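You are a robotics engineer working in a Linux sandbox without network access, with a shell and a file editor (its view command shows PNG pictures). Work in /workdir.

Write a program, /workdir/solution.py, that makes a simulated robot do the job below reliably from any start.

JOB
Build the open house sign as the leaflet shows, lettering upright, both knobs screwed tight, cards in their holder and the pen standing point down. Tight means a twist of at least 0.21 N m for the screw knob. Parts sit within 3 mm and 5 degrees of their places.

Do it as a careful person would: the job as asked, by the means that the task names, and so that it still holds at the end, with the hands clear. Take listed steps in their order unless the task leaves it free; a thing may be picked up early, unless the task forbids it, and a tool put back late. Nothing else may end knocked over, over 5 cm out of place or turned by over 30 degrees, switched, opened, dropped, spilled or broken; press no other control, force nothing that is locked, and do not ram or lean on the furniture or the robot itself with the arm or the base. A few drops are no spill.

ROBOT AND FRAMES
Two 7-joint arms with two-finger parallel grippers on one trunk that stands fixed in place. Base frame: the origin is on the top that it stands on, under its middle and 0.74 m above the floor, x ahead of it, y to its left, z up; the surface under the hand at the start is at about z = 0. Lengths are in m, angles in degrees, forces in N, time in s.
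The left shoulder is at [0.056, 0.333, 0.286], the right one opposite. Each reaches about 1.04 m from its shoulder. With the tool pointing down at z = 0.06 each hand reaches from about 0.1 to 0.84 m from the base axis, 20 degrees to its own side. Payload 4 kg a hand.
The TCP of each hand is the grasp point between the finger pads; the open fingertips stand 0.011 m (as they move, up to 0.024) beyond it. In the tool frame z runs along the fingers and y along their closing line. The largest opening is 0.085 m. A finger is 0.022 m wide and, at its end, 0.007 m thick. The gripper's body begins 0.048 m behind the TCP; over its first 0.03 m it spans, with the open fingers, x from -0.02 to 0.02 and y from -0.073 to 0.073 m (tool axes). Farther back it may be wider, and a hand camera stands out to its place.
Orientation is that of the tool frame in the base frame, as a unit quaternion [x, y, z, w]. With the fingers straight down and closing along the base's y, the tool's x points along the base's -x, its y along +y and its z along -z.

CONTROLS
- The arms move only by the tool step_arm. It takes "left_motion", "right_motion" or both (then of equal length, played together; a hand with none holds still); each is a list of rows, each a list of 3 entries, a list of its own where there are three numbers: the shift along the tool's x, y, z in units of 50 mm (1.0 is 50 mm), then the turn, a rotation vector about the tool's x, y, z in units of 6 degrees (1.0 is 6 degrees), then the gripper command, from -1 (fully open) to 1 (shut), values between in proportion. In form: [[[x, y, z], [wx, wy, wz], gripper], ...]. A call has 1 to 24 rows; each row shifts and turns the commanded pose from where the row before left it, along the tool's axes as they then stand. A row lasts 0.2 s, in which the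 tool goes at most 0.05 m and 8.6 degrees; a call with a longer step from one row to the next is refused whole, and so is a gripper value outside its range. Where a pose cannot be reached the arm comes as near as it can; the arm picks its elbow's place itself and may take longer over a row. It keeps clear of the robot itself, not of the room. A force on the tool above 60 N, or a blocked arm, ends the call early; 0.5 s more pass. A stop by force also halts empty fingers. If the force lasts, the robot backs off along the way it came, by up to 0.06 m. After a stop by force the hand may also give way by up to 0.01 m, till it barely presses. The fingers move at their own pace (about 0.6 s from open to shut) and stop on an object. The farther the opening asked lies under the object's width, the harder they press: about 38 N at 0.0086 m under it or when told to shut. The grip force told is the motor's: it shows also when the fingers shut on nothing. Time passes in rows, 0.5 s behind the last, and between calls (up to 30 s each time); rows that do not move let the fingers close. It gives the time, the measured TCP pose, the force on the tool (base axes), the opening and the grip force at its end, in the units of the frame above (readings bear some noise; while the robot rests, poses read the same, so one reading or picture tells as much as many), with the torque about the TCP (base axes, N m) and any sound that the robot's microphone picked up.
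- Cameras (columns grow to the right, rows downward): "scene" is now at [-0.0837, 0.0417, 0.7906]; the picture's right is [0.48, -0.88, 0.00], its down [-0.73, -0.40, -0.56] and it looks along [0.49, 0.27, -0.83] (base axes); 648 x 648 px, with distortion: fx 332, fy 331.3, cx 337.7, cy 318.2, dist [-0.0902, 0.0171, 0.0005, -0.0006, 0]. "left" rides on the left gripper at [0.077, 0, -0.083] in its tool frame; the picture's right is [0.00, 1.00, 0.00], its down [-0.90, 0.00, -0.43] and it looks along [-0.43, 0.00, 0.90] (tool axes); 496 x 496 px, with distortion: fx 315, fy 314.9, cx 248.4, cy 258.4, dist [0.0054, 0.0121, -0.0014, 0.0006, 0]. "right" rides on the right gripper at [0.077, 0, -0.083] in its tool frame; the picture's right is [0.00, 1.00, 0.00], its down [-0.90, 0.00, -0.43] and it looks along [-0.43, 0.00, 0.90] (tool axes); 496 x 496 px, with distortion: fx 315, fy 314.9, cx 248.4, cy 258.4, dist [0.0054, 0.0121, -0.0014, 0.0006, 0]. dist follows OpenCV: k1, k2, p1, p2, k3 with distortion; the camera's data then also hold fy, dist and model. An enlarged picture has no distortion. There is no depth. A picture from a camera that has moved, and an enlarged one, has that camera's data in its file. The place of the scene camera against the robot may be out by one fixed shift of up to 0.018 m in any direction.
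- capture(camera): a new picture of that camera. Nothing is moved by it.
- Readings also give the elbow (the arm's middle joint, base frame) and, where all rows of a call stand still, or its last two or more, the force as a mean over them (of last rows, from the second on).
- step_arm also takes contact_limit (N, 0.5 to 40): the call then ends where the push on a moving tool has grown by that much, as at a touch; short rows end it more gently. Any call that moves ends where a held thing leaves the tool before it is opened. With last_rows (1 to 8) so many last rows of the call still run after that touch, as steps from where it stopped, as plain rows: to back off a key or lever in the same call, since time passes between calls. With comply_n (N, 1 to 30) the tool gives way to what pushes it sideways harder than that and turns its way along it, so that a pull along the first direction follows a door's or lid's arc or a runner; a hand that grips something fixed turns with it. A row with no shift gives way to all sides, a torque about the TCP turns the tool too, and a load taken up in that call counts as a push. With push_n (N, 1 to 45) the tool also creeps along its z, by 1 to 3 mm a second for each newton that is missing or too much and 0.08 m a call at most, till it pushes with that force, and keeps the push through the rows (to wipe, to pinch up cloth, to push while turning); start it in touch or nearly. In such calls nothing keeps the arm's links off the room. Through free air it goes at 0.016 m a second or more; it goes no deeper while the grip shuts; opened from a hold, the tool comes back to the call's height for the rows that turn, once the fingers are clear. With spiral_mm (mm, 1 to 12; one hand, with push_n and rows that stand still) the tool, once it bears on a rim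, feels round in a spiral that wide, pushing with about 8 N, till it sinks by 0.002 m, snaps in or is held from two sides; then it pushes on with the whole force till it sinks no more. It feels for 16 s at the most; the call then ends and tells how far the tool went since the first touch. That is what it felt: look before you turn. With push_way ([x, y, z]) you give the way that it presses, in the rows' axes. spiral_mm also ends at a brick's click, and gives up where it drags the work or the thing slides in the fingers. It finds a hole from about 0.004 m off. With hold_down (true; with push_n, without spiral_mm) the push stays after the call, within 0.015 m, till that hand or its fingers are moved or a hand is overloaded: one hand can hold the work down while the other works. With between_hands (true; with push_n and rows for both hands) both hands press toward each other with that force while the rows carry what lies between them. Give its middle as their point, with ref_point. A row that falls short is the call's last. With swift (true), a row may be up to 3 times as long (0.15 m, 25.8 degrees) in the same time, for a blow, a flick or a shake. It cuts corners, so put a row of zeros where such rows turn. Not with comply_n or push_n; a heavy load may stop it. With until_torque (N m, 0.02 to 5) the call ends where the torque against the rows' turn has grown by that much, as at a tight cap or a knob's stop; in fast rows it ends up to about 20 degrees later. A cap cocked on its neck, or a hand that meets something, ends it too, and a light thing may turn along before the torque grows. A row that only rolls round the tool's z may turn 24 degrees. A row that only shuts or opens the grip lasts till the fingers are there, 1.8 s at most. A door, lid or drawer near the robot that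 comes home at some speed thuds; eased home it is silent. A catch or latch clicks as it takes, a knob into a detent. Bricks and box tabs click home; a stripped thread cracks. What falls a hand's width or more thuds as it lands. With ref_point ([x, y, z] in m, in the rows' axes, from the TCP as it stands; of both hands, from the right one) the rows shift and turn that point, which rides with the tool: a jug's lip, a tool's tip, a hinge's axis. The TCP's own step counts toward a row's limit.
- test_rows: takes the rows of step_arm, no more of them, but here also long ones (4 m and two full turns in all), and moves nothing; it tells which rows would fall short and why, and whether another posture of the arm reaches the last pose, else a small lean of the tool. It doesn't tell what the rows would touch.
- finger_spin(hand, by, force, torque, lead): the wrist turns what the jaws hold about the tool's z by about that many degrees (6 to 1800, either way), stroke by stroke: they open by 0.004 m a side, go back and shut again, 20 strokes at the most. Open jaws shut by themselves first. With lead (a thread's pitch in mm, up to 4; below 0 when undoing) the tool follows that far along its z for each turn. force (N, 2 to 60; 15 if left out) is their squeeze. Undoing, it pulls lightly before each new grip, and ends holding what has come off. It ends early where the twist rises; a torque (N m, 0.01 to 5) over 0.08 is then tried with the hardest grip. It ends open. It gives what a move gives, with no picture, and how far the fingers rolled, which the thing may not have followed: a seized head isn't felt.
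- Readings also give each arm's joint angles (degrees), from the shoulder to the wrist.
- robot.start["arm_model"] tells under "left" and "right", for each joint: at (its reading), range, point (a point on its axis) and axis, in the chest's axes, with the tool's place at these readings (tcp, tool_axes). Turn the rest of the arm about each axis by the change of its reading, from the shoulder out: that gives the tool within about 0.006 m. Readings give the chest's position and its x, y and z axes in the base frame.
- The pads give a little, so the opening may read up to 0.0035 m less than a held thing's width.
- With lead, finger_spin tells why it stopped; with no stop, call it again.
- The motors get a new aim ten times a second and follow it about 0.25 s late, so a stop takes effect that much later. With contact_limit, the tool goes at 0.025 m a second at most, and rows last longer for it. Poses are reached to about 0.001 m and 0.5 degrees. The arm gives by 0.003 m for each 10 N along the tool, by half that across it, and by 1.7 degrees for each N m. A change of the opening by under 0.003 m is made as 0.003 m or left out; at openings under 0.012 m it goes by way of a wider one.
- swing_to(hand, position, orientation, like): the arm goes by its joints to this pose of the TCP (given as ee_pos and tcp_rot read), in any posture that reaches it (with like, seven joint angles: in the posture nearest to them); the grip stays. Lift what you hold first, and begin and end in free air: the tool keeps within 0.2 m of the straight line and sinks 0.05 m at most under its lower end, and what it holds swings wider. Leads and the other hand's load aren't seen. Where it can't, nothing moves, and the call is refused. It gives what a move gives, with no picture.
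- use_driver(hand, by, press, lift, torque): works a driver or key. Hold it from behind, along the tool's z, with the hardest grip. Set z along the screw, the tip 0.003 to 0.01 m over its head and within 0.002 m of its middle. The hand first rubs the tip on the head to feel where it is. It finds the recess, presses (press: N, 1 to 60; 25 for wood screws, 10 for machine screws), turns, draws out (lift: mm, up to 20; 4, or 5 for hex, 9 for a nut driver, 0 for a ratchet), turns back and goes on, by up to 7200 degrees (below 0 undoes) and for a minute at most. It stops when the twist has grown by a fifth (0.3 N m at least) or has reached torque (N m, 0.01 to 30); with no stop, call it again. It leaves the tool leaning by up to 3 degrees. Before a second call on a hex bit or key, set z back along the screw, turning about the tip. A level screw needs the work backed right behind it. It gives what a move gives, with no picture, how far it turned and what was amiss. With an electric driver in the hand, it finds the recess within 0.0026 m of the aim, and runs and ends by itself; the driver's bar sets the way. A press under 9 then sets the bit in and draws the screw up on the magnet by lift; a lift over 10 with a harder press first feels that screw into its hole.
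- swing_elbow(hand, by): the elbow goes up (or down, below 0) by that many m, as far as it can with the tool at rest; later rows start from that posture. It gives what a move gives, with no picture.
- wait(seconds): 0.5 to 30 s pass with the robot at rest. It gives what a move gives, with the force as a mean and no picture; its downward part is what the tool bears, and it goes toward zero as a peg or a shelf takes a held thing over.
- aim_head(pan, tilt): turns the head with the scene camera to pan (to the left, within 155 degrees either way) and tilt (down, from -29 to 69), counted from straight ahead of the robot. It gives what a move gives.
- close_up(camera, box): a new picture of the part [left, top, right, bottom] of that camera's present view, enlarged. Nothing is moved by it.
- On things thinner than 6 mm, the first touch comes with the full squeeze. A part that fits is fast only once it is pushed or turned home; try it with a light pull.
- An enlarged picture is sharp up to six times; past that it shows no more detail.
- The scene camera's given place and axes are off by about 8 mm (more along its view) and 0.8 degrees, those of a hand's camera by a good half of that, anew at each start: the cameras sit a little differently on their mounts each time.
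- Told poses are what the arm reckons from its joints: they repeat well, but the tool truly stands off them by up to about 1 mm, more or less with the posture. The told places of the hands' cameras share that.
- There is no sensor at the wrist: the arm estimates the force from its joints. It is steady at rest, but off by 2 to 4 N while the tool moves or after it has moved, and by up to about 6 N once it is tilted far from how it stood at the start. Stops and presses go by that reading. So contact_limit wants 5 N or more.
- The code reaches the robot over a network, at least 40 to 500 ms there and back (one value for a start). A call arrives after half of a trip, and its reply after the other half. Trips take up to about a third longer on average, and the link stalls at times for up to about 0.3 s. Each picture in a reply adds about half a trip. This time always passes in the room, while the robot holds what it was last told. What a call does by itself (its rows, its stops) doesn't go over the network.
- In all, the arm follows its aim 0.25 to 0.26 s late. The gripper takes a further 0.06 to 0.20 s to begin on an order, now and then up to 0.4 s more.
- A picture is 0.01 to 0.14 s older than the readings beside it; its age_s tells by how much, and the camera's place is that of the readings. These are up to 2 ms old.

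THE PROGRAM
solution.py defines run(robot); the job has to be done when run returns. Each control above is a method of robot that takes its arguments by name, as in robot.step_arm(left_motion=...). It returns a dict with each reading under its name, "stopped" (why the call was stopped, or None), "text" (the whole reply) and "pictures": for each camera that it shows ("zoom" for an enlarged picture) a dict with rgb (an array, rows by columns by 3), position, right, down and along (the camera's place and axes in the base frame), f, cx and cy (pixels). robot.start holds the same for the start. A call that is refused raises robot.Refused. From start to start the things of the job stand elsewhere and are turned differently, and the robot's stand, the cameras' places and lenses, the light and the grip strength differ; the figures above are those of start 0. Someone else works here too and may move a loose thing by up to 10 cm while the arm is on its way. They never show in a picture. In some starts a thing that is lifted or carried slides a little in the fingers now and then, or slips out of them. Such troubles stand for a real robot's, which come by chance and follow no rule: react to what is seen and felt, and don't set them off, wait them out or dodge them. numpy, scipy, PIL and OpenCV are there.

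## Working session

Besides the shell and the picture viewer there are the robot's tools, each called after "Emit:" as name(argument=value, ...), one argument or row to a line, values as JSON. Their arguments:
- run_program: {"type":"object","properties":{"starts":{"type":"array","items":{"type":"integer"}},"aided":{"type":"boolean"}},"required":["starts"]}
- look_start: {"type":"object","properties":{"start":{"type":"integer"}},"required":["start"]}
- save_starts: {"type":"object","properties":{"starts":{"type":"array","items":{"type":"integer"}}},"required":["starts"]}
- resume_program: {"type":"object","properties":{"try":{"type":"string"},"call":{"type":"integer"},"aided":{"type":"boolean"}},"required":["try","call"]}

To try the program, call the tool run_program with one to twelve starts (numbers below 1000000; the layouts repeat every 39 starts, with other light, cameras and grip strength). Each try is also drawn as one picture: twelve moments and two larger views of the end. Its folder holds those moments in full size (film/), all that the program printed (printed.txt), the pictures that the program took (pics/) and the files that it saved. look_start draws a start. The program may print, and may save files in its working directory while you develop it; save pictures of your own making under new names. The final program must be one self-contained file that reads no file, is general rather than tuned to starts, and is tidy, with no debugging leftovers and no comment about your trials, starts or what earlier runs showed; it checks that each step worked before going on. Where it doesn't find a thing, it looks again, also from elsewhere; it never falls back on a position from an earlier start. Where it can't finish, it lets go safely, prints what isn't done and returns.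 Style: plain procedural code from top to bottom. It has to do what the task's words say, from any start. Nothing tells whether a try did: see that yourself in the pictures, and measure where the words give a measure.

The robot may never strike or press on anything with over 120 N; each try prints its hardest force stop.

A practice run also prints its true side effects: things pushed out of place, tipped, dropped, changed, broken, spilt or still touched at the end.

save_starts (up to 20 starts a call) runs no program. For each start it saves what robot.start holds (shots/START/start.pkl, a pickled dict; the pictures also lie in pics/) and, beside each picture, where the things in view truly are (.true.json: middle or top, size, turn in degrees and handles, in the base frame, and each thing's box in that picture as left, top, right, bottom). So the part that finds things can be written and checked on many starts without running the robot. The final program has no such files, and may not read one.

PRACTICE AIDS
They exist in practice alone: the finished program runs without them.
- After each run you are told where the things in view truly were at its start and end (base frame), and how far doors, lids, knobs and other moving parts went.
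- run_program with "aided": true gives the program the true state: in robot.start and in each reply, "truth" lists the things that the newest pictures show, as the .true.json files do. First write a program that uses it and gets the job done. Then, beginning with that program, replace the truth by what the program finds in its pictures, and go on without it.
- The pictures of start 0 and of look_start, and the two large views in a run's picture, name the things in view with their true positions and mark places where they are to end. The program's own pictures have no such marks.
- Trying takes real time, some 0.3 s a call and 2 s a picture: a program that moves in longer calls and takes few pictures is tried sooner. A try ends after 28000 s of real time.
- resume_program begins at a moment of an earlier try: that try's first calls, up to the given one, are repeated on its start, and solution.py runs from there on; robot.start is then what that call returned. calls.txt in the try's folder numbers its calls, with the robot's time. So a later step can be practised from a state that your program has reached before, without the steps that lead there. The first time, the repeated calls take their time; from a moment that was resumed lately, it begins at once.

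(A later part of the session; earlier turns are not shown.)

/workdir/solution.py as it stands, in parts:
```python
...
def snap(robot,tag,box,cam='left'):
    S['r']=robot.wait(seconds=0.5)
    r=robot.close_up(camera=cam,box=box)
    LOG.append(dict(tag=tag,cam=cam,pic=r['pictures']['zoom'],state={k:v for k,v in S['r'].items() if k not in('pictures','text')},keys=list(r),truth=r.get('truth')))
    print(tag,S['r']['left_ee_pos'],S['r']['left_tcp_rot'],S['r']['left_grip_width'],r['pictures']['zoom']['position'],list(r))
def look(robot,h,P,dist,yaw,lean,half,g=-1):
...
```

View /workdir/a.png

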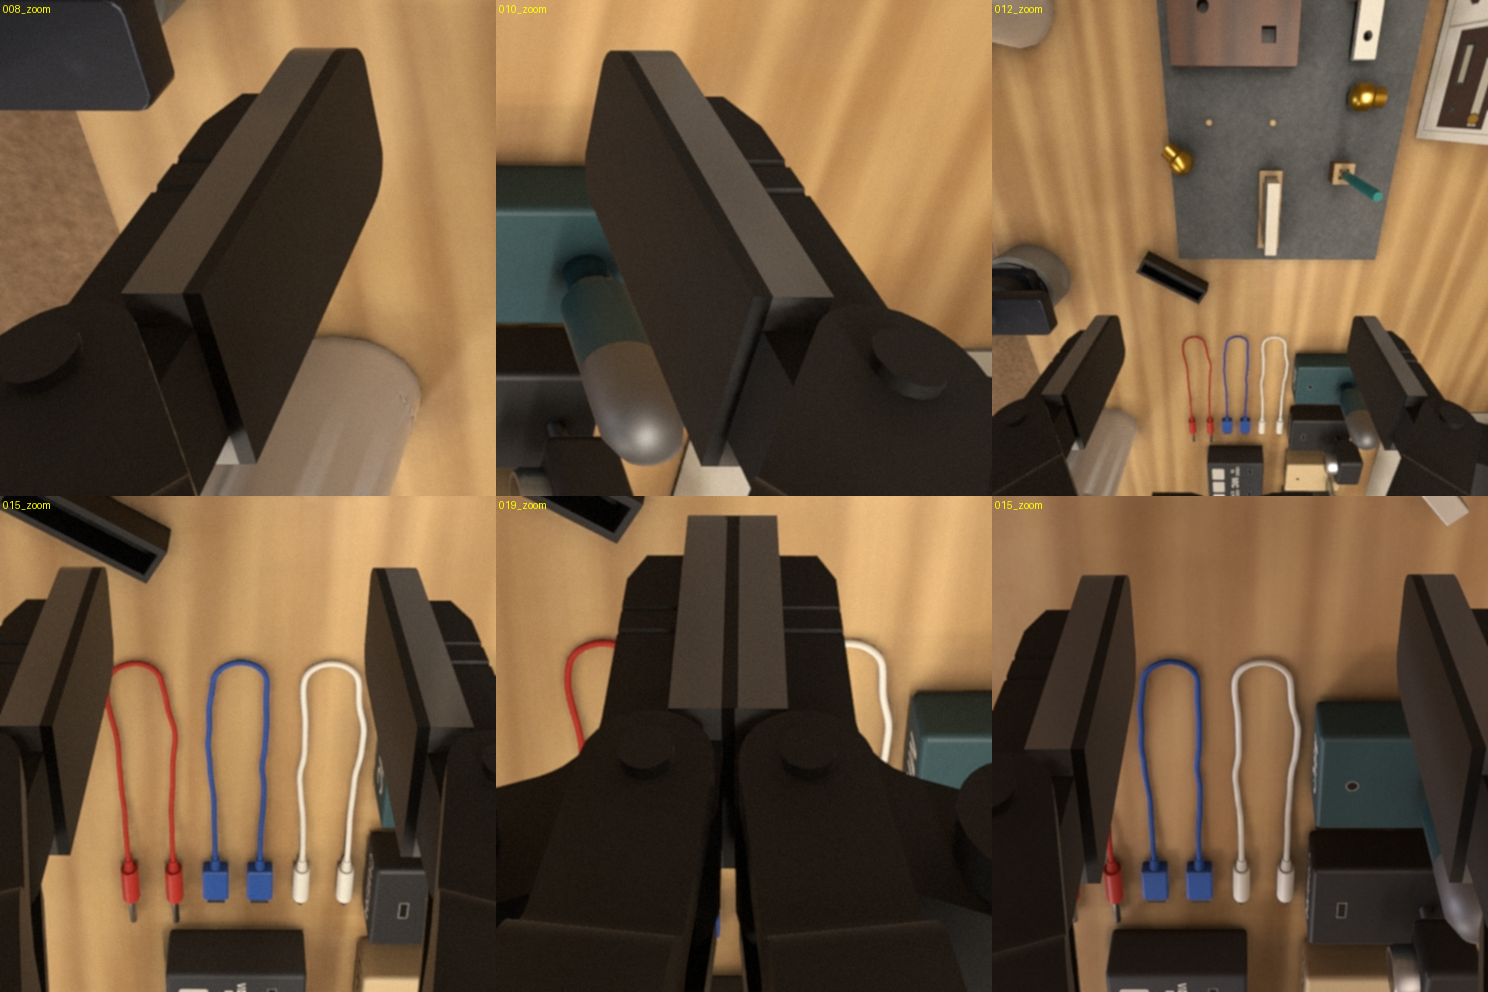

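```bash
mkdir -p /workdir/src; cd /workdir/src; cat > a_geom.py <<'E'
import cv2
import numpy as np
from scipy.spatial.transform import Rotation

# ---------------------------------------------------------------- frames

X, Y, Z = np.eye(3)


def frame(p=(0, 0, 0), R=None):
    T = np.eye(4)
    T[:3, 3] = p
    if R is not None:
        T[:3, :3] = R
    return T


def turn(axis, degrees):
    return frame(R=cv2.Rodrigues(np.radians(degrees) * np.asarray(axis, float))[0])


def nudge(x):
    """Frame from a shift (m) and a rotation vector (degrees)."""
    return frame(x[:3], cv2.Rodrigues(np.radians(np.asarray(x[3:6], float)))[0])


def offset(T):
    """Shift (m) and rotation vector (degrees) of a frame."""
    return np.r_[T[:3, 3], np.degrees(Rotation.from_matrix(T[:3, :3]).as_rotvec())]


def inv(T):
    return frame(-T[:3, :3].T @ T[:3, 3], T[:3, :3].T)


def apply(T, points):
    return np.asarray(points, float) @ T[:3, :3].T + T[:3, 3]


def norm(v):
    return np.linalg.norm(v, axis=-1)


def unit(v):
    v = np.asarray(v, float)
    return v / np.maximum(norm(v), 1e-12)[..., None]


def angle(a, b):
    return np.degrees(np.arccos(np.clip(unit(a) @ unit(b), -1, 1)))


def heading(v):
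    return np.degrees(np.arctan2(v[1], v[0]))


def wrap(degrees):
    return (degrees + 180) % 360 - 180


def shifted(T, d):
    return frame(d) @ T


def about(point, T):
    """The turn T taken about a point."""
    return frame(point) @ T @ frame(-np.asarray(point))


# ---------------------------------------------------------------- edge models
# An edge is a row: two ends, the normals of its two faces, and 1 if it shows only as an outline.

def box_edges(lo, hi):
    rows = []
    for k in range(3):
        i, j = (k + 1) % 3, (k + 2) % 3
        for si in (-1, 1):
            for sj in (-1, 1):
                a = np.array(lo, float)
                a[i], a[j] = (hi if si > 0 else lo)[i], (hi if sj > 0 else lo)[j]
                b = a.copy()
                b[k] = hi[k]
                rows.append(np.r_[a, b, si * np.eye(3)[i], sj * np.eye(3)[j], 0])
    return np.array(rows)


def rim_edges(corners, z, up=Z):
    pts = np.c_[np.array(corners, float), np.full(len(corners), z)]
    return np.array([np.r_[a, b, up, up, 0] for a, b in zip(pts, np.roll(pts, -1, 0))])


def rectangle(x, y, half_x, half_y):
    return [(x - half_x, y - half_y), (x + half_x, y - half_y), (x + half_x, y + half_y), (x - half_x, y + half_y)]


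def circle(x, y, radius, sides=24):
    a = np.arange(sides) * 2 * np.pi / sides
    return np.c_[x + radius * np.cos(a), y + radius * np.sin(a)]


def lathe_edges(profile, creases=(), sides=36):
    """Edges of a body turned about z from (radius, z) points that go from foot to top."""
    a = np.arange(sides + 1) * 2 * np.pi / sides
    ring = np.c_[np.cos(a), np.sin(a), 0 * a]
    between = unit(ring[1:] + ring[:-1])
    points = [r * ring + z * Z for r, z in profile]
    faces = [unit((z1 - z0) * between + (r0 - r1) * Z) for (r0, z0), (r1, z1) in zip(profile, profile[1:])]
    faces = [np.tile(-Z, (sides, 1))] + faces + [np.tile(Z, (sides, 1))]
    rows = []
    for k, p in enumerate(points):
        rows.append(np.c_[p[:-1], p[1:], faces[k], faces[k + 1], np.full(sides, k not in creases)])
        if k:
            rows.append(np.c_[points[k - 1][:-1], p[:-1], faces[k], np.roll(faces[k], 1, 0), np.ones(sides)])
    return np.vstack(rows)


def solid(lo, hi, T=None):
    """A box as its middle's frame and its half sizes."""
    lo, hi = np.array(lo, float), np.array(hi, float)
    middle = frame((lo + hi) / 2)
    return (middle if T is None else T @ middle), (hi - lo) / 2


def placed(T, solids):
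    return [(T @ S, half) for S, half in solids]


def hidden(eye, points, solids, margin=0.0):
    """Which points lie behind one of the solids, seen from the eye."""
    out = np.zeros(len(points), bool)
    for S, half in solids:
        o = (eye - S[:3, 3]) @ S[:3, :3]
        d = (points - eye) @ S[:3, :3] + 1e-12
        t0, t1 = (-half - margin - o) / d, (half + margin - o) / d
        near, far = np.minimum(t0, t1).max(1), np.maximum(t0, t1).min(1)
        out |= (near < far) & (near < 1) & (near > 0)
    return out
E
cat > b_fit.py <<'E'

# ---------------------------------------------------------------- fitting models to pictures

def project(view, points):
    """Pixels of points given in the camera's frame."""
    return points[..., :2] / np.maximum(points[..., 2:], 1e-3) * view['f'] + view['centre']


def inside(view, uv, border=3):
    return ((uv > border) & (uv < np.array(view['image'].shape[1::-1]) - 1 - border)).all(-1)


def edge_points(view, model, M, screens=(), step=5.0):
    """Points on the edges that show, and their directions; M takes the model into the camera's frame."""
    E = model['edges']
    eye = np.linalg.inv(M)[:3, 3]
    sight = unit(eye - (E[:, :3] + E[:, 3:6]) / 2)
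    first, second = (sight * E[:, 6:9]).sum(1) > 0, (sight * E[:, 9:12]).sum(1) > 0
    E = E[np.where(E[:, 12] > 0, first != second, first | second)]
    E = E[(apply(M, E[:, :3])[:, 2] > 0.02) & (apply(M, E[:, 3:6])[:, 2] > 0.02)]
    length = norm(project(view, apply(M, E[:, :3])) - project(view, apply(M, E[:, 3:6])))
    ends = np.cumsum(np.minimum(length, 4000))
    marks = np.arange(step / 2, ends[-1] if len(ends) else 0, step)
    which = np.searchsorted(ends, marks)
    share = (ends[which] - marks) / np.minimum(length, 4000)[which]
    along = E[which, 3:6] - E[which, :3]
    points = E[which, 3:6] - share[:, None] * along
    seen = inside(view, project(view, apply(M, points)))
    points, along = points[seen], unit(along[seen])
    seen = ~hidden(eye, points, model['cores'], -0.0004) & ~hidden(np.zeros(3), apply(M, points), screens)
    return points[seen], along[seen]


def edge_normals(view, M, points, along):
    uv = project(view, apply(M, points))
    tangent = unit(project(view, apply(M, points + 1e-4 * along)) - uv)
    return uv, tangent[:, ::-1] * [1, -1]


def sample(image, uv):
    uv = uv.astype(np.float32)
    return cv2.remap(image, uv[..., 0], uv[..., 1], cv2.INTER_LINEAR, borderMode=cv2.BORDER_REPLICATE)


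def nearest_edges(view, uv, normal, reach):
    """For each point the likeliest edge across it: how far off in pixels, and how clear (0 to 1)."""
    span = int(np.ceil(reach)) + 2
    steps = np.arange(-span, span + 1)
    line = uv[:, None] + steps[None, :, None] * normal[:, None]
    side = (normal[:, ::-1] * [1, -1])[:, None]
    profile = sum(sample(view['image'], line + k * side) for k in (-2, -1, 0, 1, 2)) / 5
    slope = norm(profile[:, 2:] - profile[:, :-2])
    mid, before, after = slope[:, 1:-1], slope[:, :-2], slope[:, 2:]
    clear = mid ** 2 / (mid ** 2 + view['faint'] ** 2) * ((mid >= before) & (mid > after))
    best = np.argmax(clear * mid ** 0.3 * np.exp(-0.5 * (steps[2:-2] / (0.6 * reach)) ** 2), 1)
    rows = np.arange(len(uv))
    m, b, a = mid[rows, best], before[rows, best], after[rows, best]
    fine = np.clip(0.5 * (a - b) / np.maximum(2 * m - a - b, 1e-9), -0.5, 0.5)
    return steps[2:-2][best] + fine, clear[rows, best]


def fit(jobs, sigma, reach, step=5.0):
    """Finds the numbers x (0 give or take sigma) that lay models on their edges in pictures.

    A job is (view, model, function from x to the model's frame in the camera's, screens in the camera's frame).
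    reach is how far off (m) the edges may be at first. Gives x, each job's share of edges found, and x's spread."""
    sigma = np.array(sigma, float)
    x = np.zeros(len(sigma))
    free = np.flatnonzero(sigma)
    shares, H = [0.0] * len(jobs), np.eye(len(free))
    for narrowing in (1, 0.6, 0.35, 0.2, 0.1, 0.05, 0):
        marks = []
        for k, (view, model, place, screens) in enumerate(jobs):
            M = place(x)
            points, along = edge_points(view, model, M, screens, step)
            shares[k] = 0.0
            if len(points) < 4:
                continue
            uv, normal = edge_normals(view, M, points, along)
            scale = view['f'] / np.median(apply(M, points)[:, 2])
            pixels = np.clip(reach * narrowing * scale, 2.5, 60)
            off, clear = nearest_edges(view, uv, normal, pixels)
            shares[k] = np.mean(clear * np.exp(-0.5 * (off / max(1.2, 0.0003 * scale)) ** 2))
            marks.append((view, place, points, uv + off[:, None] * normal, normal, clear, pixels))
        for _ in range(3):
            H, g = np.eye(len(free)), -x[free] / sigma[free]
            for view, place, points, goal, normal, clear, pixels in marks:
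                M = place(x)
                now = project(view, apply(M, points))
                miss = ((goal - now) * normal).sum(1)
                J = np.zeros((len(points), len(free)))
                for i, k in enumerate(free):
                    moved = place(x + 1e-3 * sigma * (np.arange(len(x)) == k))
                    if not np.array_equal(moved, M):
                        J[:, i] = ((project(view, apply(moved, points)) - now) * normal).sum(1) * 1e3
                weight = clear / (1 + (miss / (0.3 * pixels)) ** 2) ** 2 / (0.6 * pixels) ** 2
                H += J.T @ (weight[:, None] * J)
                g += J.T @ (weight * miss)
            x[free] += np.linalg.solve(H, g) * sigma[free]
    spread = np.zeros(len(x))
    spread[free] = np.sqrt(np.diag(np.linalg.inv(H))) * sigma[free]
    return x, shares, spread


def make_view(picture):
    rgb = picture['rgb'].astype(np.float32)
    image = cv2.GaussianBlur(np.log(rgb + 25), (0, 0), 0.8)
    grain = np.median(norm(image[:, 2:] - image[:, :-2]))
    axes = np.array([picture['right'], picture['down'], picture['along']]).T
    told = frame(picture['position'], Rotation.from_matrix(axes).as_matrix())
    return dict(rgb=rgb, image=image, faint=max(1.5 * grain, 0.025), told=told, f=picture['f'],
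                centre=np.array([picture['cx'], picture['cy']]))
E
cd ..; cat > off.py <<'E'
# offline helpers
import pickle,json,glob,sys
from PIL import Image
np.set_printoptions(precision=3,suppress=True,linewidth=200)
def loadpic(path):
    p=json.load(open(path[:-4]+'.json')); p['rgb']=np.array(Image.open(path).convert('RGB')); return p
def overlay(view,items,scale=1,step=4):
    im=np.clip(view['rgb']*(200/np.percentile(view['rgb'],99)),0,255).astype(np.uint8)
    im=cv2.resize(im,None,fx=scale,fy=scale,interpolation=cv2.INTER_CUBIC)
    for model,M,screens in items:
        pts,al=edge_points(view,model,M,screens,step)
        for u,v in (project(view,apply(M,pts))+0.5)*scale-0.5: cv2.circle(im,(int(u*16),int(v*16)),10,(0,255,255),-1,cv2.LINE_AA,4)
    return im
def tile(ims,cols,out,size=None):
    if size: ims=[cv2.resize(m,(size,size),interpolation=cv2.INTER_AREA) for m in ims]
    h,w=ims[0].shape[:2]; W=np.zeros((h*((len(ims)+cols-1)//cols),w*cols,3),np.uint8)
    for i,m in enumerate(ims): W[h*(i//cols):h*(i//cols+1),w*(i%cols):w*(i%cols+1)]=m
    Image.fromarray(W).save(out)
E
cat > m1.py <<'E'
for f in ['src/a_geom.py','src/b_fit.py','off.py']: exec(open(f).read())
MOUNT=frame([0.077,0,-0.0827])@turn(Z,90)@turn(X,-25.5)
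for s,B in [(7,(0.295,0.39)),(1,(0.295,0.44)),(2,(0.295,0.34)),(0,(0.245,0.39))]:
    L=[e for e in pickle.load(open(f'runs/006_start{s}/log.pkl','rb')) if e['tag']=='base']
    V=[]
    for e in L:
        v=make_view(e['pic']); R=(v['told']@inv(MOUNT))[:3,:3]; v['tool']=frame(e['state']['left_ee_pos'],R); V.append(v)
    top=dict(edges=rim_edges(rectangle(0,0,0.065,0.125),0),cores=[])
    Bf=frame([*B,0.034])
    scr=[solid((-0.03,-0.09,-0.06),(0.014,-0.04,0.013)),solid((-0.03,0.04,-0.06),(0.014,0.09,0.013))]
    scr=placed(inv(MOUNT),scr)
    # per view free pose
    ims=[];res=[]
    for v in V:
        M0=inv(v['tool']@MOUNT)@Bf
        x,sh,sp=fit([(v,top,lambda x:nudge(x)@M0,scr)],[0.005]*3+[0.5]*3,0.008)
        M=nudge(x)@M0; v['M']=M
        print(s,x[:3]*1000,x[3:],np.round(sh,2),sp[:3]*1000,sp[3:])
        ims.append(overlay(v,[(top,M,scr)]))
    for name,c,h,circ in [('sockL',(0.035,0.098),(0.0073,0.0073),0),('sockR',(0.035,-0.098),(0.0073,0.0073),0),('recess',(-0.031,0.04),(0.0135,0.0505),0),('pen',(-0.031,-0.075),(0.006,0.006),1)]:
        m=dict(edges=rim_edges(circle(0,0,1.) if circ else rectangle(0,0,1,1),0),cores=[])
        def pl(v): return lambda x: v['M']@frame([c[0]+x[0],c[1]+x[1],x[4]])@np.diag([h[0]+x[2],h[1]+x[3],1,1])
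        x,sh,sp=fit([(v,m,pl(v),scr) for v in V],[0.004,0.004,0.001,0.001,0.001],0.005,step=2)
        print(name,(np.r_[c,h,0]+x)*1000,np.round(sh,2))
tile(ims,3,'a.png')
E
python3 m1.py
```

```text
7 [-1.544 -1.278  1.841] [-0.065 -0.149  0.162] [0.96] [1.969 1.37  0.301] [0.197 0.303 0.094]
7 [-2.358 -0.616  1.858] [0.03  0.057 0.182] [0.98] [1.12  1.786 0.42 ] [0.266 0.166 0.079]
7 [-2.199 -0.886  1.819] [0.024 0.027 0.155] [0.97] [1.842 2.048 0.245] [0.316 0.262 0.057]
7 [-8.902  1.697 -1.351] [0.309 0.931 0.545] [0.9] [1.407 2.417 0.527] [0.317 0.19  0.101]
7 [-1.233 -0.251  1.463] [ 0.14  -0.139  0.189] [0.96] [1.976 1.308 0.288] [0.188 0.304 0.093]
7 [-0.232 -0.212  1.203] [ 0.151 -0.308  0.134] [0.97] [1.482 1.931 0.324] [0.286 0.224 0.08 ]
sockL [34.967 97.884  7.097  7.144 -0.274] [0.88 0.99 0.97 0.96 0.98 0.96]
sockR [ 34.914 -98.007   7.091   7.077  -0.516] [0.93 0.88 0.97 0.91 0.89 0.97]
recess [-30.024  39.904  14.108  50.921  -0.728] [0.96 0.85 0.97 0.61 0.97 0.91]
pen [-30.073 -74.92    5.76    5.792  -0.604] [0.84 0.72 0.98 0.59 0.97 0.98]
1 [-0.741 -0.449 10.325] [ 0.332  0.13  -0.358] [0.98] [2.012 1.361 0.297] [0.196 0.309 0.096]
1 [-1.689 -0.443 10.705] [ 0.335  0.272 -0.343] [0.98] [1.155 1.829 0.434] [0.274 0.172 0.08 ]
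1 [-0.98  -0.907 10.453] [ 0.213  0.165 -0.352] [0.98] [1.855 2.05  0.251] [0.316 0.264 0.056]
1 [-0.629  0.724  4.919] [ 0.26   0.132 -0.296] [0.83] [1.953 2.531 0.766] [0.327 0.274 0.129]
1 [-0.315  0.265 10.629] [ 0.362  0.112 -0.346] [0.98] [1.987 1.337 0.295] [0.193 0.306 0.096]
1 [ 0.058 -0.533 10.18 ] [ 0.283  0.041 -0.359] [0.98] [1.515 1.97  0.343] [0.292 0.229 0.08 ]
sockL [34.951 97.959  7.217  7.269 -0.068] [0.95 1.   0.99 0.56 0.99 0.99]
sockR [ 34.949 -97.976   7.218   7.17   -0.114] [0.98 0.97 0.98 0.89 0.96 0.99]
recess [-30.003  39.942  13.964  50.831  -0.195] [0.98 0.91 0.99 0.34 0.98 0.97]
pen [-30.044 -74.967   5.797   5.862  -0.2  ] [0.97 0.92 0.99 0.5  0.98 0.99]
2 [-0.424 -2.945 -4.794] [-0.092 -0.112  0.222] [0.98] [1.901 1.29  0.275] [0.185 0.292 0.089]
2 [-1.15  -2.042 -4.903] [0.055 0.003 0.25 ] [0.99] [1.069 1.74  0.383] [0.259 0.159 0.076]
2 [-1.23  -2.365 -4.843] [ 0.073 -0.009  0.251] [0.98] [1.784 2.081 0.235] [0.321 0.253 0.056]
2 [-8.654 -0.461 -7.759] [0.249 0.933 0.572] [0.92] [1.365 2.36  0.496] [0.309 0.184 0.096]
2 [-0.968 -2.509 -5.042] [ 0.006 -0.106  0.239] [0.98] [1.885 1.26  0.268] [0.181 0.29  0.089]
2 [-0.692 -2.247 -4.831] [ 0.029 -0.184  0.215] [0.99] [1.432 1.862 0.303] [0.275 0.217 0.076]
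sockL [35.01  98.066  7.326  7.403 -0.347] [0.97 0.99 0.99 0.96 0.99 0.99]
sockR [ 35.005 -98.045   7.317   7.287  -0.201] [0.99 0.98 0.99 0.92 0.95 0.99]
recess [-30.003  39.952  14.072  50.973  -0.612] [0.98 0.89 0.98 0.65 0.98 0.98]
pen [-30.031 -75.045   5.944   5.987  -0.146] [0.99 0.96 1.   0.53 0.99 0.99]
0 [ 2.25   0.04  -4.501] [ 0.174  0.228 -0.078] [0.97] [1.917 1.288 0.276] [0.185 0.294 0.092]
0 [ 2.428 -0.261 -4.266] [ 0.157  0.245 -0.085] [0.97] [1.089 1.771 0.402] [0.264 0.162 0.076]
0 [ 2.345  0.461 -4.637] [ 0.246  0.243 -0.127] [0.98] [1.758 2.084 0.242] [0.321 0.249 0.054]
0 [-1.668  0.858 -6.876] [0.317 0.817 0.167] [0.94] [1.304 2.262 0.503] [0.295 0.174 0.095]
0 [ 3.358  0.58  -4.566] [ 0.358  0.067 -0.087] [0.96] [1.932 1.266 0.27 ] [0.182 0.297 0.095]
0 [ 4.516  0.12  -4.539] [ 0.272 -0.1   -0.162] [0.97] [1.485 1.92  0.317] [0.284 0.226 0.078]
sockL [34.902 97.818  7.096  7.093  0.073] [0.94 1.   0.99 0.98 0.98 0.99]
sockR [ 34.953 -97.818   7.092   7.051  -0.167] [0.97 0.93 0.98 0.96 0.95 0.99]
recess [-30.001  39.881  13.88   50.702  -0.268] [0.97 0.91 0.98 0.74 0.97 0.96]
pen [-30.039 -74.988   5.651   5.692  -0.321] [0.93 0.87 1.   0.74 0.99 0.99]
```

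```bash
cd /workdir; cat > m2.py <<'E'
for f in ['src/a_geom.py','src/b_fit.py','off.py']: exec(open(f).read())
MOUNT=frame([0.077,0,-0.0827])@turn(Z,90)@turn(X,-25.5)
def tip(w): return 0.011+np.sqrt(0.0575**2-(w/2-0.0057)**2)-0.044
base=dict(edges=np.vstack([box_edges((-.065,-.125,-.026),(.065,.125,0))[[1,3,4+2,4+3]],rim_edges(rectangle(.035,.098,.0073,.0073),0),rim_edges(rectangle(.035,-.098,.0073,.0073),0),rim_edges(circle(-.03,-.075,.006),0)]),cores=[])
print(base['edges'][:4,:6])
def seg(a,b): return dict(edges=np.array([np.r_[a,b,X,-X,0]]),cores=[])
FE=[('out',(.011,.0075,-.036),(.011,.0075,-.006),[1]),('sil',(.011,.0012,-.036),(.011,.0012,-.006),[1]),('rear',(.011,.002,-.0375),(.011,.007,-.0375),[2]),
    ('round',(.0107,.001,-.0032),(.0107,.006,-.0032),[2]),('far',(-.011,0,-.036),(-.011,0,-.007),[1]),('tip',(-.005,0,0),(.005,0,0),[2]),('rin',(-.010,0,-.0375),(.010,0,-.0375),[2])]
scr=placed(inv(MOUNT),[solid((-0.03,-0.09,-0.06),(0.014,-0.04,0.013)),solid((-0.03,0.04,-0.06),(0.014,0.09,0.013))])
def mk(pic,g):
    v=make_view(pic)
    if g:
        im=cv2.GaussianBlur((v['rgb']/128)**g,(0,0),0.8)/g; v['image']=im; v['faint']=max(1.5*np.median(norm(im[:,2:]-im[:,:-2])),0.01)
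    return v
G=float(sys.argv[1]); ims=[]
for s,B in [(7,(0.295,0.39)),(1,(0.295,0.44)),(2,(0.295,0.34)),(0,(0.245,0.39))]:
    L=pickle.load(open(f'runs/006_start{s}/log.pkl','rb')); V=[];F=[]
    for e in L:
        v=mk(e['pic'],G); R=(v['told']@inv(MOUNT))[:3,:3]; v['tool']=frame(e['state']['left_ee_pos'],R); v['w']=e['state']['left_grip_width']
        if e['tag']=='base': V.append(v)
        elif e['tag']!='full': F.append(v)
    Bf=frame([*B,0.034])
    x0,sh,sp=fit([(v,base,(lambda v:lambda x:inv(v['tool']@MOUNT@nudge(x))@Bf)(v),scr) for v in V],[.006]*3+[.5]*3,0.008)
    C=MOUNT@nudge(x0)
    # fingers alone
    jobs=[]
    for v in F:
        for sg in (1,-1):
            E=np.vstack([seg(a,b)['edges'] for n,a,b,k in FE if v['w']>0.01 or n in('out','sil','rear','round')])
            jobs.append((v,dict(edges=E,cores=[]),(lambda v,sg:lambda x:inv(C@nudge(x))@frame([0,sg*v['w']/2,tip(v['w'])])@np.diag([1,sg,1,1]))(v,sg),[]))
    x,sh2,sp=fit(jobs,[.002]*3+[.3]*3,0.001)
    print(s,'base cal',x0[:3]*1e3,x0[3:],np.round(sh,2),'\n   finger delta',x[:3]*1e3,x[3:],np.round(sh2,2),sp[:3]*1e3,sp[3:])
    for v in V:
        xx,sh,sp=fit([(v,base,lambda x:inv(v['tool']@C)@Bf@nudge(x),scr)],[.003]*3+[.3]*3,0.003)
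        print('     view',xx[:3]*1e3,xx[3:],'cam told-tool',(v['told'][:3,3]-(v['tool']@MOUNT)[:3,3])*1e3)
    for n,a,b,k in FE:
        out=[]
        for v in F:
            for sg in (1,-1):
                if v['w']<0.01 and n in('far','tip','rin'): continue
                M=inv(C)@frame([0,sg*v['w']/2,tip(v['w'])])@np.diag([1,sg,1,1])
                y,sh,_=fit([(v,seg(a,b),lambda y:M@frame(np.eye(3)[k[0]]*y[0]),[])],[.001],0.0008)
                if sh[0]>0.3: out.append(y[0]*1e3)
        print('   ',n,np.array(out))
    if s==1: ims=[overlay(v,[(j[1],j[2](x),[]) for j in jobs if j[0] is v]) for v in F]
tile(ims,4,'a.png',400)
E
python3 m2.py 1
```

```text
[[-0.065 -0.125  0.     0.065 -0.125  0.   ]
 [-0.065  0.125  0.     0.065  0.125  0.   ]
 [-0.065 -0.125  0.    -0.065  0.125  0.   ]
 [ 0.065 -0.125  0.     0.065  0.125  0.   ]]
7 base cal [ 2.463 -0.415 -1.567] [-0.221 -0.039 -0.215] [0.85 0.92 0.95 0.75 0.94 0.95] 
   finger delta [ 0.412 -0.243 -0.596] [-0.217 -0.282  0.222] [0.   0.73 0.6  0.   0.57 0.71 0.54 0.41] [0.161 0.117 0.05 ] [0.068 0.072 0.033]
     view [-0.319 -0.279 -0.329] [-0.185  0.032  0.008] cam told-tool [ 0.818  0.179 -0.123]
     view [-0.133 -0.426 -0.052] [-0.04   0.07   0.002] cam told-tool [ 0.608  0.269 -0.381]
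     view [-0.006 -0.177 -0.464] [-0.015  0.043  0.054] cam told-tool [ 0.496  0.103 -0.358]
     view [ 0.101 -0.241 -0.021] [ 0.133 -0.069  0.009] cam told-tool [ 0.289  0.315 -0.178]
     view [-0.099 -0.136 -0.064] [ 0.089 -0.048 -0.026] cam told-tool [ 0.476  0.293 -0.429]
     view [-0.107 -0.191  0.084] [-0.088 -0.129 -0.012] cam told-tool [ 0.684  0.656 -0.297]
    out [ 0.242  0.103 -0.248]
    sil [-0.173 -0.139 -0.255 -0.272  0.492]
    rear [ 0.388 -0.117  0.56   0.471  0.415  0.398]
    round [0.651 0.818 0.68  0.551 0.564 0.551]
    far [-0.547 -0.152  0.17  -0.594]
    tip []
    rin []
1 base cal [  1.258  -0.769 -10.443] [-0.473 -0.226  0.333] [0.95 0.97 0.97 0.75 0.91 0.98] 
   finger delta [-0.377  0.212  0.511] [ 0.001  0.07  -0.019] [0.   0.75 0.73 0.   0.71 0.71 0.4  0.35] [0.184 0.133 0.053] [0.072 0.078 0.032]
     view [-0.15   0.207 -0.025] [-0.049 -0.007  0.013] cam told-tool [ 0.382  0.043 -0.336]
     view [-0.032  0.174 -0.231] [-0.035  0.016  0.01 ] cam told-tool [0.157 0.273 0.154]
     view [-0.09   0.196 -0.116] [-0.01   0.012  0.021] cam told-tool [-0.066  0.371 -0.112]
     view [-0.141 -0.305 -0.092] [ 0.102 -0.055  0.025] cam told-tool [0.182 0.631 0.421]
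     view [-0.16   0.352 -0.183] [ 0.054 -0.008 -0.016] cam told-tool [0.326 0.244 0.023]
     view [-0.085  0.029  0.181] [-0.01  -0.046 -0.02 ] cam told-tool [ 0.136  0.744 -0.192]
    out [-0.882 -0.451 -0.746 -0.109  0.123]
    sil [ 0.366  0.794  0.485  0.084 -0.303 -0.74 ]
    rear [-0.012 -0.012  0.152  0.148 -0.023  0.002]
    round [0.194 0.24  0.265 0.239 0.135 0.136]
    far [ 0.001  0.406  0.112 -0.258]
    tip [-0.014 -0.913 -0.49   0.479]
    rin [-0.012 -0.683 -0.394  1.053]
2 base cal [2.995 3.193 5.002] [ 0.09  -0.236 -0.269] [0.88 0.94 0.96 0.7  0.94 0.85] 
   finger delta [-0.28   0.39   0.059] [0.059 0.25  0.186] [0.   0.46 0.63 0.   0.39 0.33 0.84 0.27] [0.152 0.174 0.072] [0.111 0.08  0.033]
     view [ 0.344 -0.31  -0.197] [-0.029  0.113 -0.037] cam told-tool [-0.085  0.121 -0.113]
     view [ 0.007 -0.445 -0.048] [ 0.156  0.07  -0.065] cam told-tool [ 0.015  0.336 -0.294]
     view [ 0.2   -0.122 -0.159] [ 0.091 -0.036  0.015] cam told-tool [-0.376  0.408 -0.054]
     view [ 0.839 -0.1   -0.234] [ 0.134 -0.163 -0.078] cam told-tool [-0.222  0.612  0.092]
     view [ 0.165  0.058 -0.008] [-0.03  -0.097 -0.057] cam told-tool [-0.018  0.499 -0.136]
     view [ 0.448 -0.103 -0.233] [-0.208 -0.158 -0.042] cam told-tool [ 0.085  0.558 -0.003]
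    out [ 0.216  0.275  0.554 -0.198 -0.038]
    sil [ 0.052  0.321 -0.098]
    rear [-0.723]
    round [-0.876  0.268  0.04  -0.053  0.435]
    far [-0.251  0.201]
    tip [0.202]
    rin [-0.128  0.145]
0 base cal [-2.477 -1.356  4.467] [-0.42  -0.215  0.076] [0.91 0.95 0.95 0.76 0.9  0.93] 
   finger delta [0.301 0.266 0.457] [-0.142 -0.04   0.166] [0.   0.36 0.65 0.   0.59 0.37 0.4  0.38] [0.17  0.153 0.067] [0.088 0.083 0.048]
     view [-0.144 -0.288 -0.012] [-0.114  0.004  0.017] cam told-tool [-0.586 -0.505 -0.041]
     view [-0.001 -0.266 -0.025] [-0.007  0.101 -0.025] cam told-tool [-0.405 -0.27  -0.045]
     view [-0.22  -0.084 -0.034] [ 0.009 -0.014  0.053] cam told-tool [-0.471 -0.362 -0.268]
     view [ 0.28  -0.763  2.3  ] [-0.438  0.367  0.074] cam told-tool [-0.67  -0.021 -0.172]
     view [ 0.017 -0.363 -0.156] [ 0.018 -0.107 -0.016] cam told-tool [-0.586  0.198 -0.025]
     view [-0.211 -0.159 -0.124] [-0.125 -0.122  0.001] cam told-tool [-0.219 -0.351  0.069]
    out [ 0.705  0.274 -0.641 -0.09 ]
    sil [-0.494  0.336 -0.014 -0.757 -0.658]
    rear [0.529 0.003 0.677 0.305]
    round [ 0.929 -0.     0.914  0.208]
    far [-0.082  0.052]
    tip [0.186]
    rin [-0.301  0.027 -0.463]
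```

View /workdir/a.png

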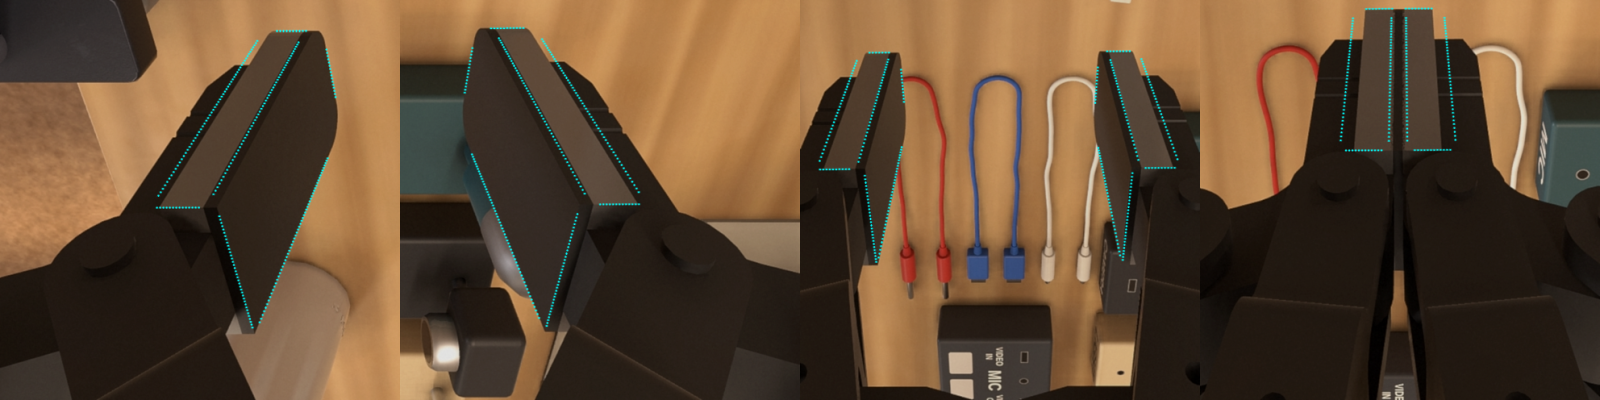

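```bash
cd /workdir; cat > dev.py <<'E'
import pickle
DOWN=turn(Y,180)
S={}; LOG=[]; OUT=open('log.txt','w')
np.set_printoptions(precision=2,suppress=True,linewidth=200)
def say(*a): print(*a,file=OUT,flush=True)
def pose(h='left'): return frame(S['r'][h+'_ee_pos'],Rotation.from_quat(S['r'][h+'_tcp_rot']).as_matrix())
def move(robot,T,g=-1,h='left',**kw):
    T0=pose(h); d=T[:3,3]-T0[:3,3]; w=offset(inv(T0)@T)[3:]
    n=int(max(1,np.ceil(norm(d)/0.04),np.ceil(norm(w)/8)))
    rows=[[list((T0@nudge(np.r_[0,0,0,w*i/n]))[:3,:3].T@d/n/0.05),list(w/n/6),g] for i in range(n)]
    for i in range(0,n,24): S['r']=robot.step_arm(**{h+'_motion':rows[i:i+24]},**kw)
    e=err(T,h); S['r0']=S['r']; S['r']=robot.wait(seconds=0.5)
    say('move',e,'->',err(T,h),S['r0']['stopped'],S['r'][h+'_wrist_force'],S['r'][h+'_grip_width'])
def err(T,h='left'):
    P=pose(h); return np.r_[(P[:3,3]-T[:3,3])*1e3,offset(frame(R=P[:3,:3]@T[:3,:3].T))[3:]]
def snap(robot,tag,box,cam='left'):
    r=robot.close_up(camera=cam,box=box)
    LOG.append(dict(tag=tag,cam=cam,pic=r['pictures']['zoom'],state={k:v for k,v in S['r'].items() if k not in('pictures','text')},truth=r.get('truth')))
    say(tag,[(t['name'],t['centre'],t.get('yaw'),t.get('tilt')) for t in r['truth'] if tag in t['name']])
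def grip(robot,g):
    S['r']=robot.step_arm(left_motion=[[[0,0,0],[0,0,0],g]]); say('grip',g,S['r']['left_grip_width'],S['r']['left_finger_force'],S['r']['left_wrist_force'])
def rightlook(robot,tag,P,half):
    c=robot.capture(camera='right')['pictures']['right']; d=np.array(P)-c['position']; z=d@c['along']
    u,v,w=c['cx']+c['f']*d@c['right']/z,c['cy']+c['f']*d@c['down']/z,c['f']*half/z
    snap(robot,tag,[int(max(0,u-w)),int(max(0,v-w)),int(min(496,u+w)),int(min(496,v+w))],'right')
def run(robot):
    S['r']=robot.start
    move(robot,frame([0.35,-0.1,0.30])@turn(Z,90)@turn(Y,-55)@DOWN,h='right')
    move(robot,frame([0.33,0.5,0.33])@turn(Z,-90)@DOWN)
    T=pose()
    for i in range(5):
        S['r']=robot.step_arm(left_motion=[[[0.2/50,0,0],[0,0,0],-1]]); e=err(T); S['r']=robot.wait(seconds=0.5); say('tiny',e,err(T))
    for i in range(3):
        S['r']=robot.step_arm(left_motion=[[[0,0,0],[0.1/6,0,0],-1]]); e=err(T); S['r']=robot.wait(seconds=0.5); say('tinyrot',e,err(T))
    for T in [frame([0.33,0.45,0.25])@turn(Z,-90)@DOWN,frame([0.455,0.6,0.25])@turn(Z,-90)@DOWN]:
        for i in range(4): move(robot,T)
    # post
    P=frame([0.455,0.6,0.155])@turn(Z,-90)@DOWN
    move(robot,shifted(P,[0,0,0.06]),0); move(robot,P,0); move(robot,P,0); snap(robot,'post',[148,150,348,350]); grip(robot,1); snap(robot,'post',[148,150,348,350])
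    move(robot,shifted(P,[0,0,0.04]),1); snap(robot,'post',[198,230,298,330])
    move(robot,shifted(P,[0,0,0.2]),1)
    H=frame([0.35,0.22,0.35])@turn(Z,-180)@DOWN
    move(robot,H,1); rightlook(robot,'post',[0.35,0.22,0.22],0.035); rightlook(robot,'post',[0.35,0.22,0.34],0.14)
    H=frame([0.35,0.22,0.35])@turn(Z,-90)@DOWN
    move(robot,H,1); rightlook(robot,'post',[0.35,0.22,0.22],0.035); rightlook(robot,'post',[0.35,0.22,0.40],0.12)
    # into the socket
    Q=frame([0.33,0.292,0.16])@turn(Z,-90)@DOWN
    move(robot,shifted(Q,[0,0,0.025]),1); move(robot,shifted(Q,[0,0,0.025]),1); snap(robot,'post',[198,240,298,340])
    move(robot,shifted(Q,[0,0,-0.003]),1,contact_limit=8); say(S['r0']['text']); snap(robot,'post',[198,240,298,340])
    grip(robot,0); move(robot,shifted(Q,[0,0,0.14]),0); snap(robot,'post',[148,150,348,350])
    # rail
    P=frame([0.43,0.39,0.04])@turn(Z,-90)@DOWN
    move(robot,shifted(P,[0,0,0.26]),0); move(robot,shifted(P,[0,0,0.02]),0);move(robot,P,0); snap(robot,'rail',[0,0,496,496]); grip(robot,1)
    move(robot,shifted(P,[0,0,0.35]),1);  snap(robot,'rail',[0,0,496,496])
    H=frame([0.35,0.25,0.42])@turn(Z,-150)@DOWN
    move(robot,H,1); rightlook(robot,'rail',[0.35,0.25,0.41],0.13)
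    move(robot,shifted(P,[0,0,0.35]),1); move(robot,shifted(P,[0,0,0.01]),1); move(robot,P,1,contact_limit=6); grip(robot,0); move(robot,shifted(P,[0,0,0.3]),0)
    # pen
    P=frame([0.425,0.155,0.125])@turn(Z,-180)@DOWN
    move(robot,shifted(P,[0,0,0.2]),0); move(robot,P,0); grip(robot,1); move(robot,shifted(P,[0,0,0.2]),1); snap(robot,'pen',[198,240,298,340]); rightlook(robot,'pen',[0.425,0.155,0.27],0.08)
    pickle.dump(LOG,open('log.pkl','wb'))
E
cat src/a_geom.py dev.py > solution.py
```

```text
(no output)
```

Emit:
run_program(
  starts=[7],
  aided=true,
)

```text
start 7: the program ran to its end; ended at 115 s after 108 calls; force stops 0; side effects: sign pen is still touched; picture: runs/007_start7/film.png
truly, at the start (base frame, m): grooved post middle [0.455, 0.69, 0.101], turned -90.0 degrees; grooved post middle [0.455, 0.6, 0.101], turned 90.0 degrees; green sign strip middle [0.325, 0.645, 0.023], turned -90.0 degrees; red sign panel middle [0.39, 0.645, 0.051], turned -90.0 degrees; blue sign strip middle [0.26, 0.645, 0.023], turned -90.0 degrees; cap rail middle [0.43, 0.39, 0.025], turned -90.0 degrees; card holder middle [0.207, 0.004, 0.014], turned 148.0 degrees; business card pack middle [0.34, 0.105, 0.034], turned -90.0 degrees; guest pen middle [0.425, 0.155, 0.072], turned -90.0 degrees; screw knob middle [0.229, 0.169, 0.023], turned -148.0 degrees; screw knob middle [0.44, 0.237, 0.023], turned 60.0 degrees; studio microphone middle [0.45, -0.188, 0.069], turned -90.0 degrees; sign parts board middle [0.355, 0.39, 0.017], turned -90.0 degrees; white lead middle [0.362, -0.203, 0.003]; sign leaflet middle [0.614, 0.402, 0.133], turned -91.0 degrees; sign base middle [0.295, 0.39, 0.021], turned -90.0 degrees
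truly, at the end (base frame, m): grooved post middle [0.455, 0.69, 0.101], turned -90.0 degrees; grooved post middle [0.33, 0.292, 0.109], turned 90.0 degrees; green sign strip middle [0.325, 0.645, 0.023], turned -90.0 degrees; red sign panel middle [0.39, 0.645, 0.051], turned -90.0 degrees; blue sign strip middle [0.26, 0.645, 0.023], turned -90.0 degrees; cap rail middle [0.431, 0.388, 0.025], turned -90.0 degrees; card holder middle [0.207, 0.004, 0.014], turned 148.0 degrees; business card pack middle [0.34, 0.105, 0.034], turned -90.0 degrees; guest pen middle [0.424, 0.154, 0.271], turned -90.0 degrees; screw knob middle [0.227, 0.168, 0.023], turned -135.0 degrees; screw knob middle [0.44, 0.239, 0.023], turned 89.0 degrees; studio microphone middle [0.45, -0.188, 0.069], turned -90.0 degrees; white lead middle [0.362, -0.203, 0.003]; blue lead middle [0.296, -0.203, 0.003]; red lead middle [0.23, -0.203, 0.003]; desk camera middle [0.45, -0.313, 0.051], turned -90.0 degrees
```

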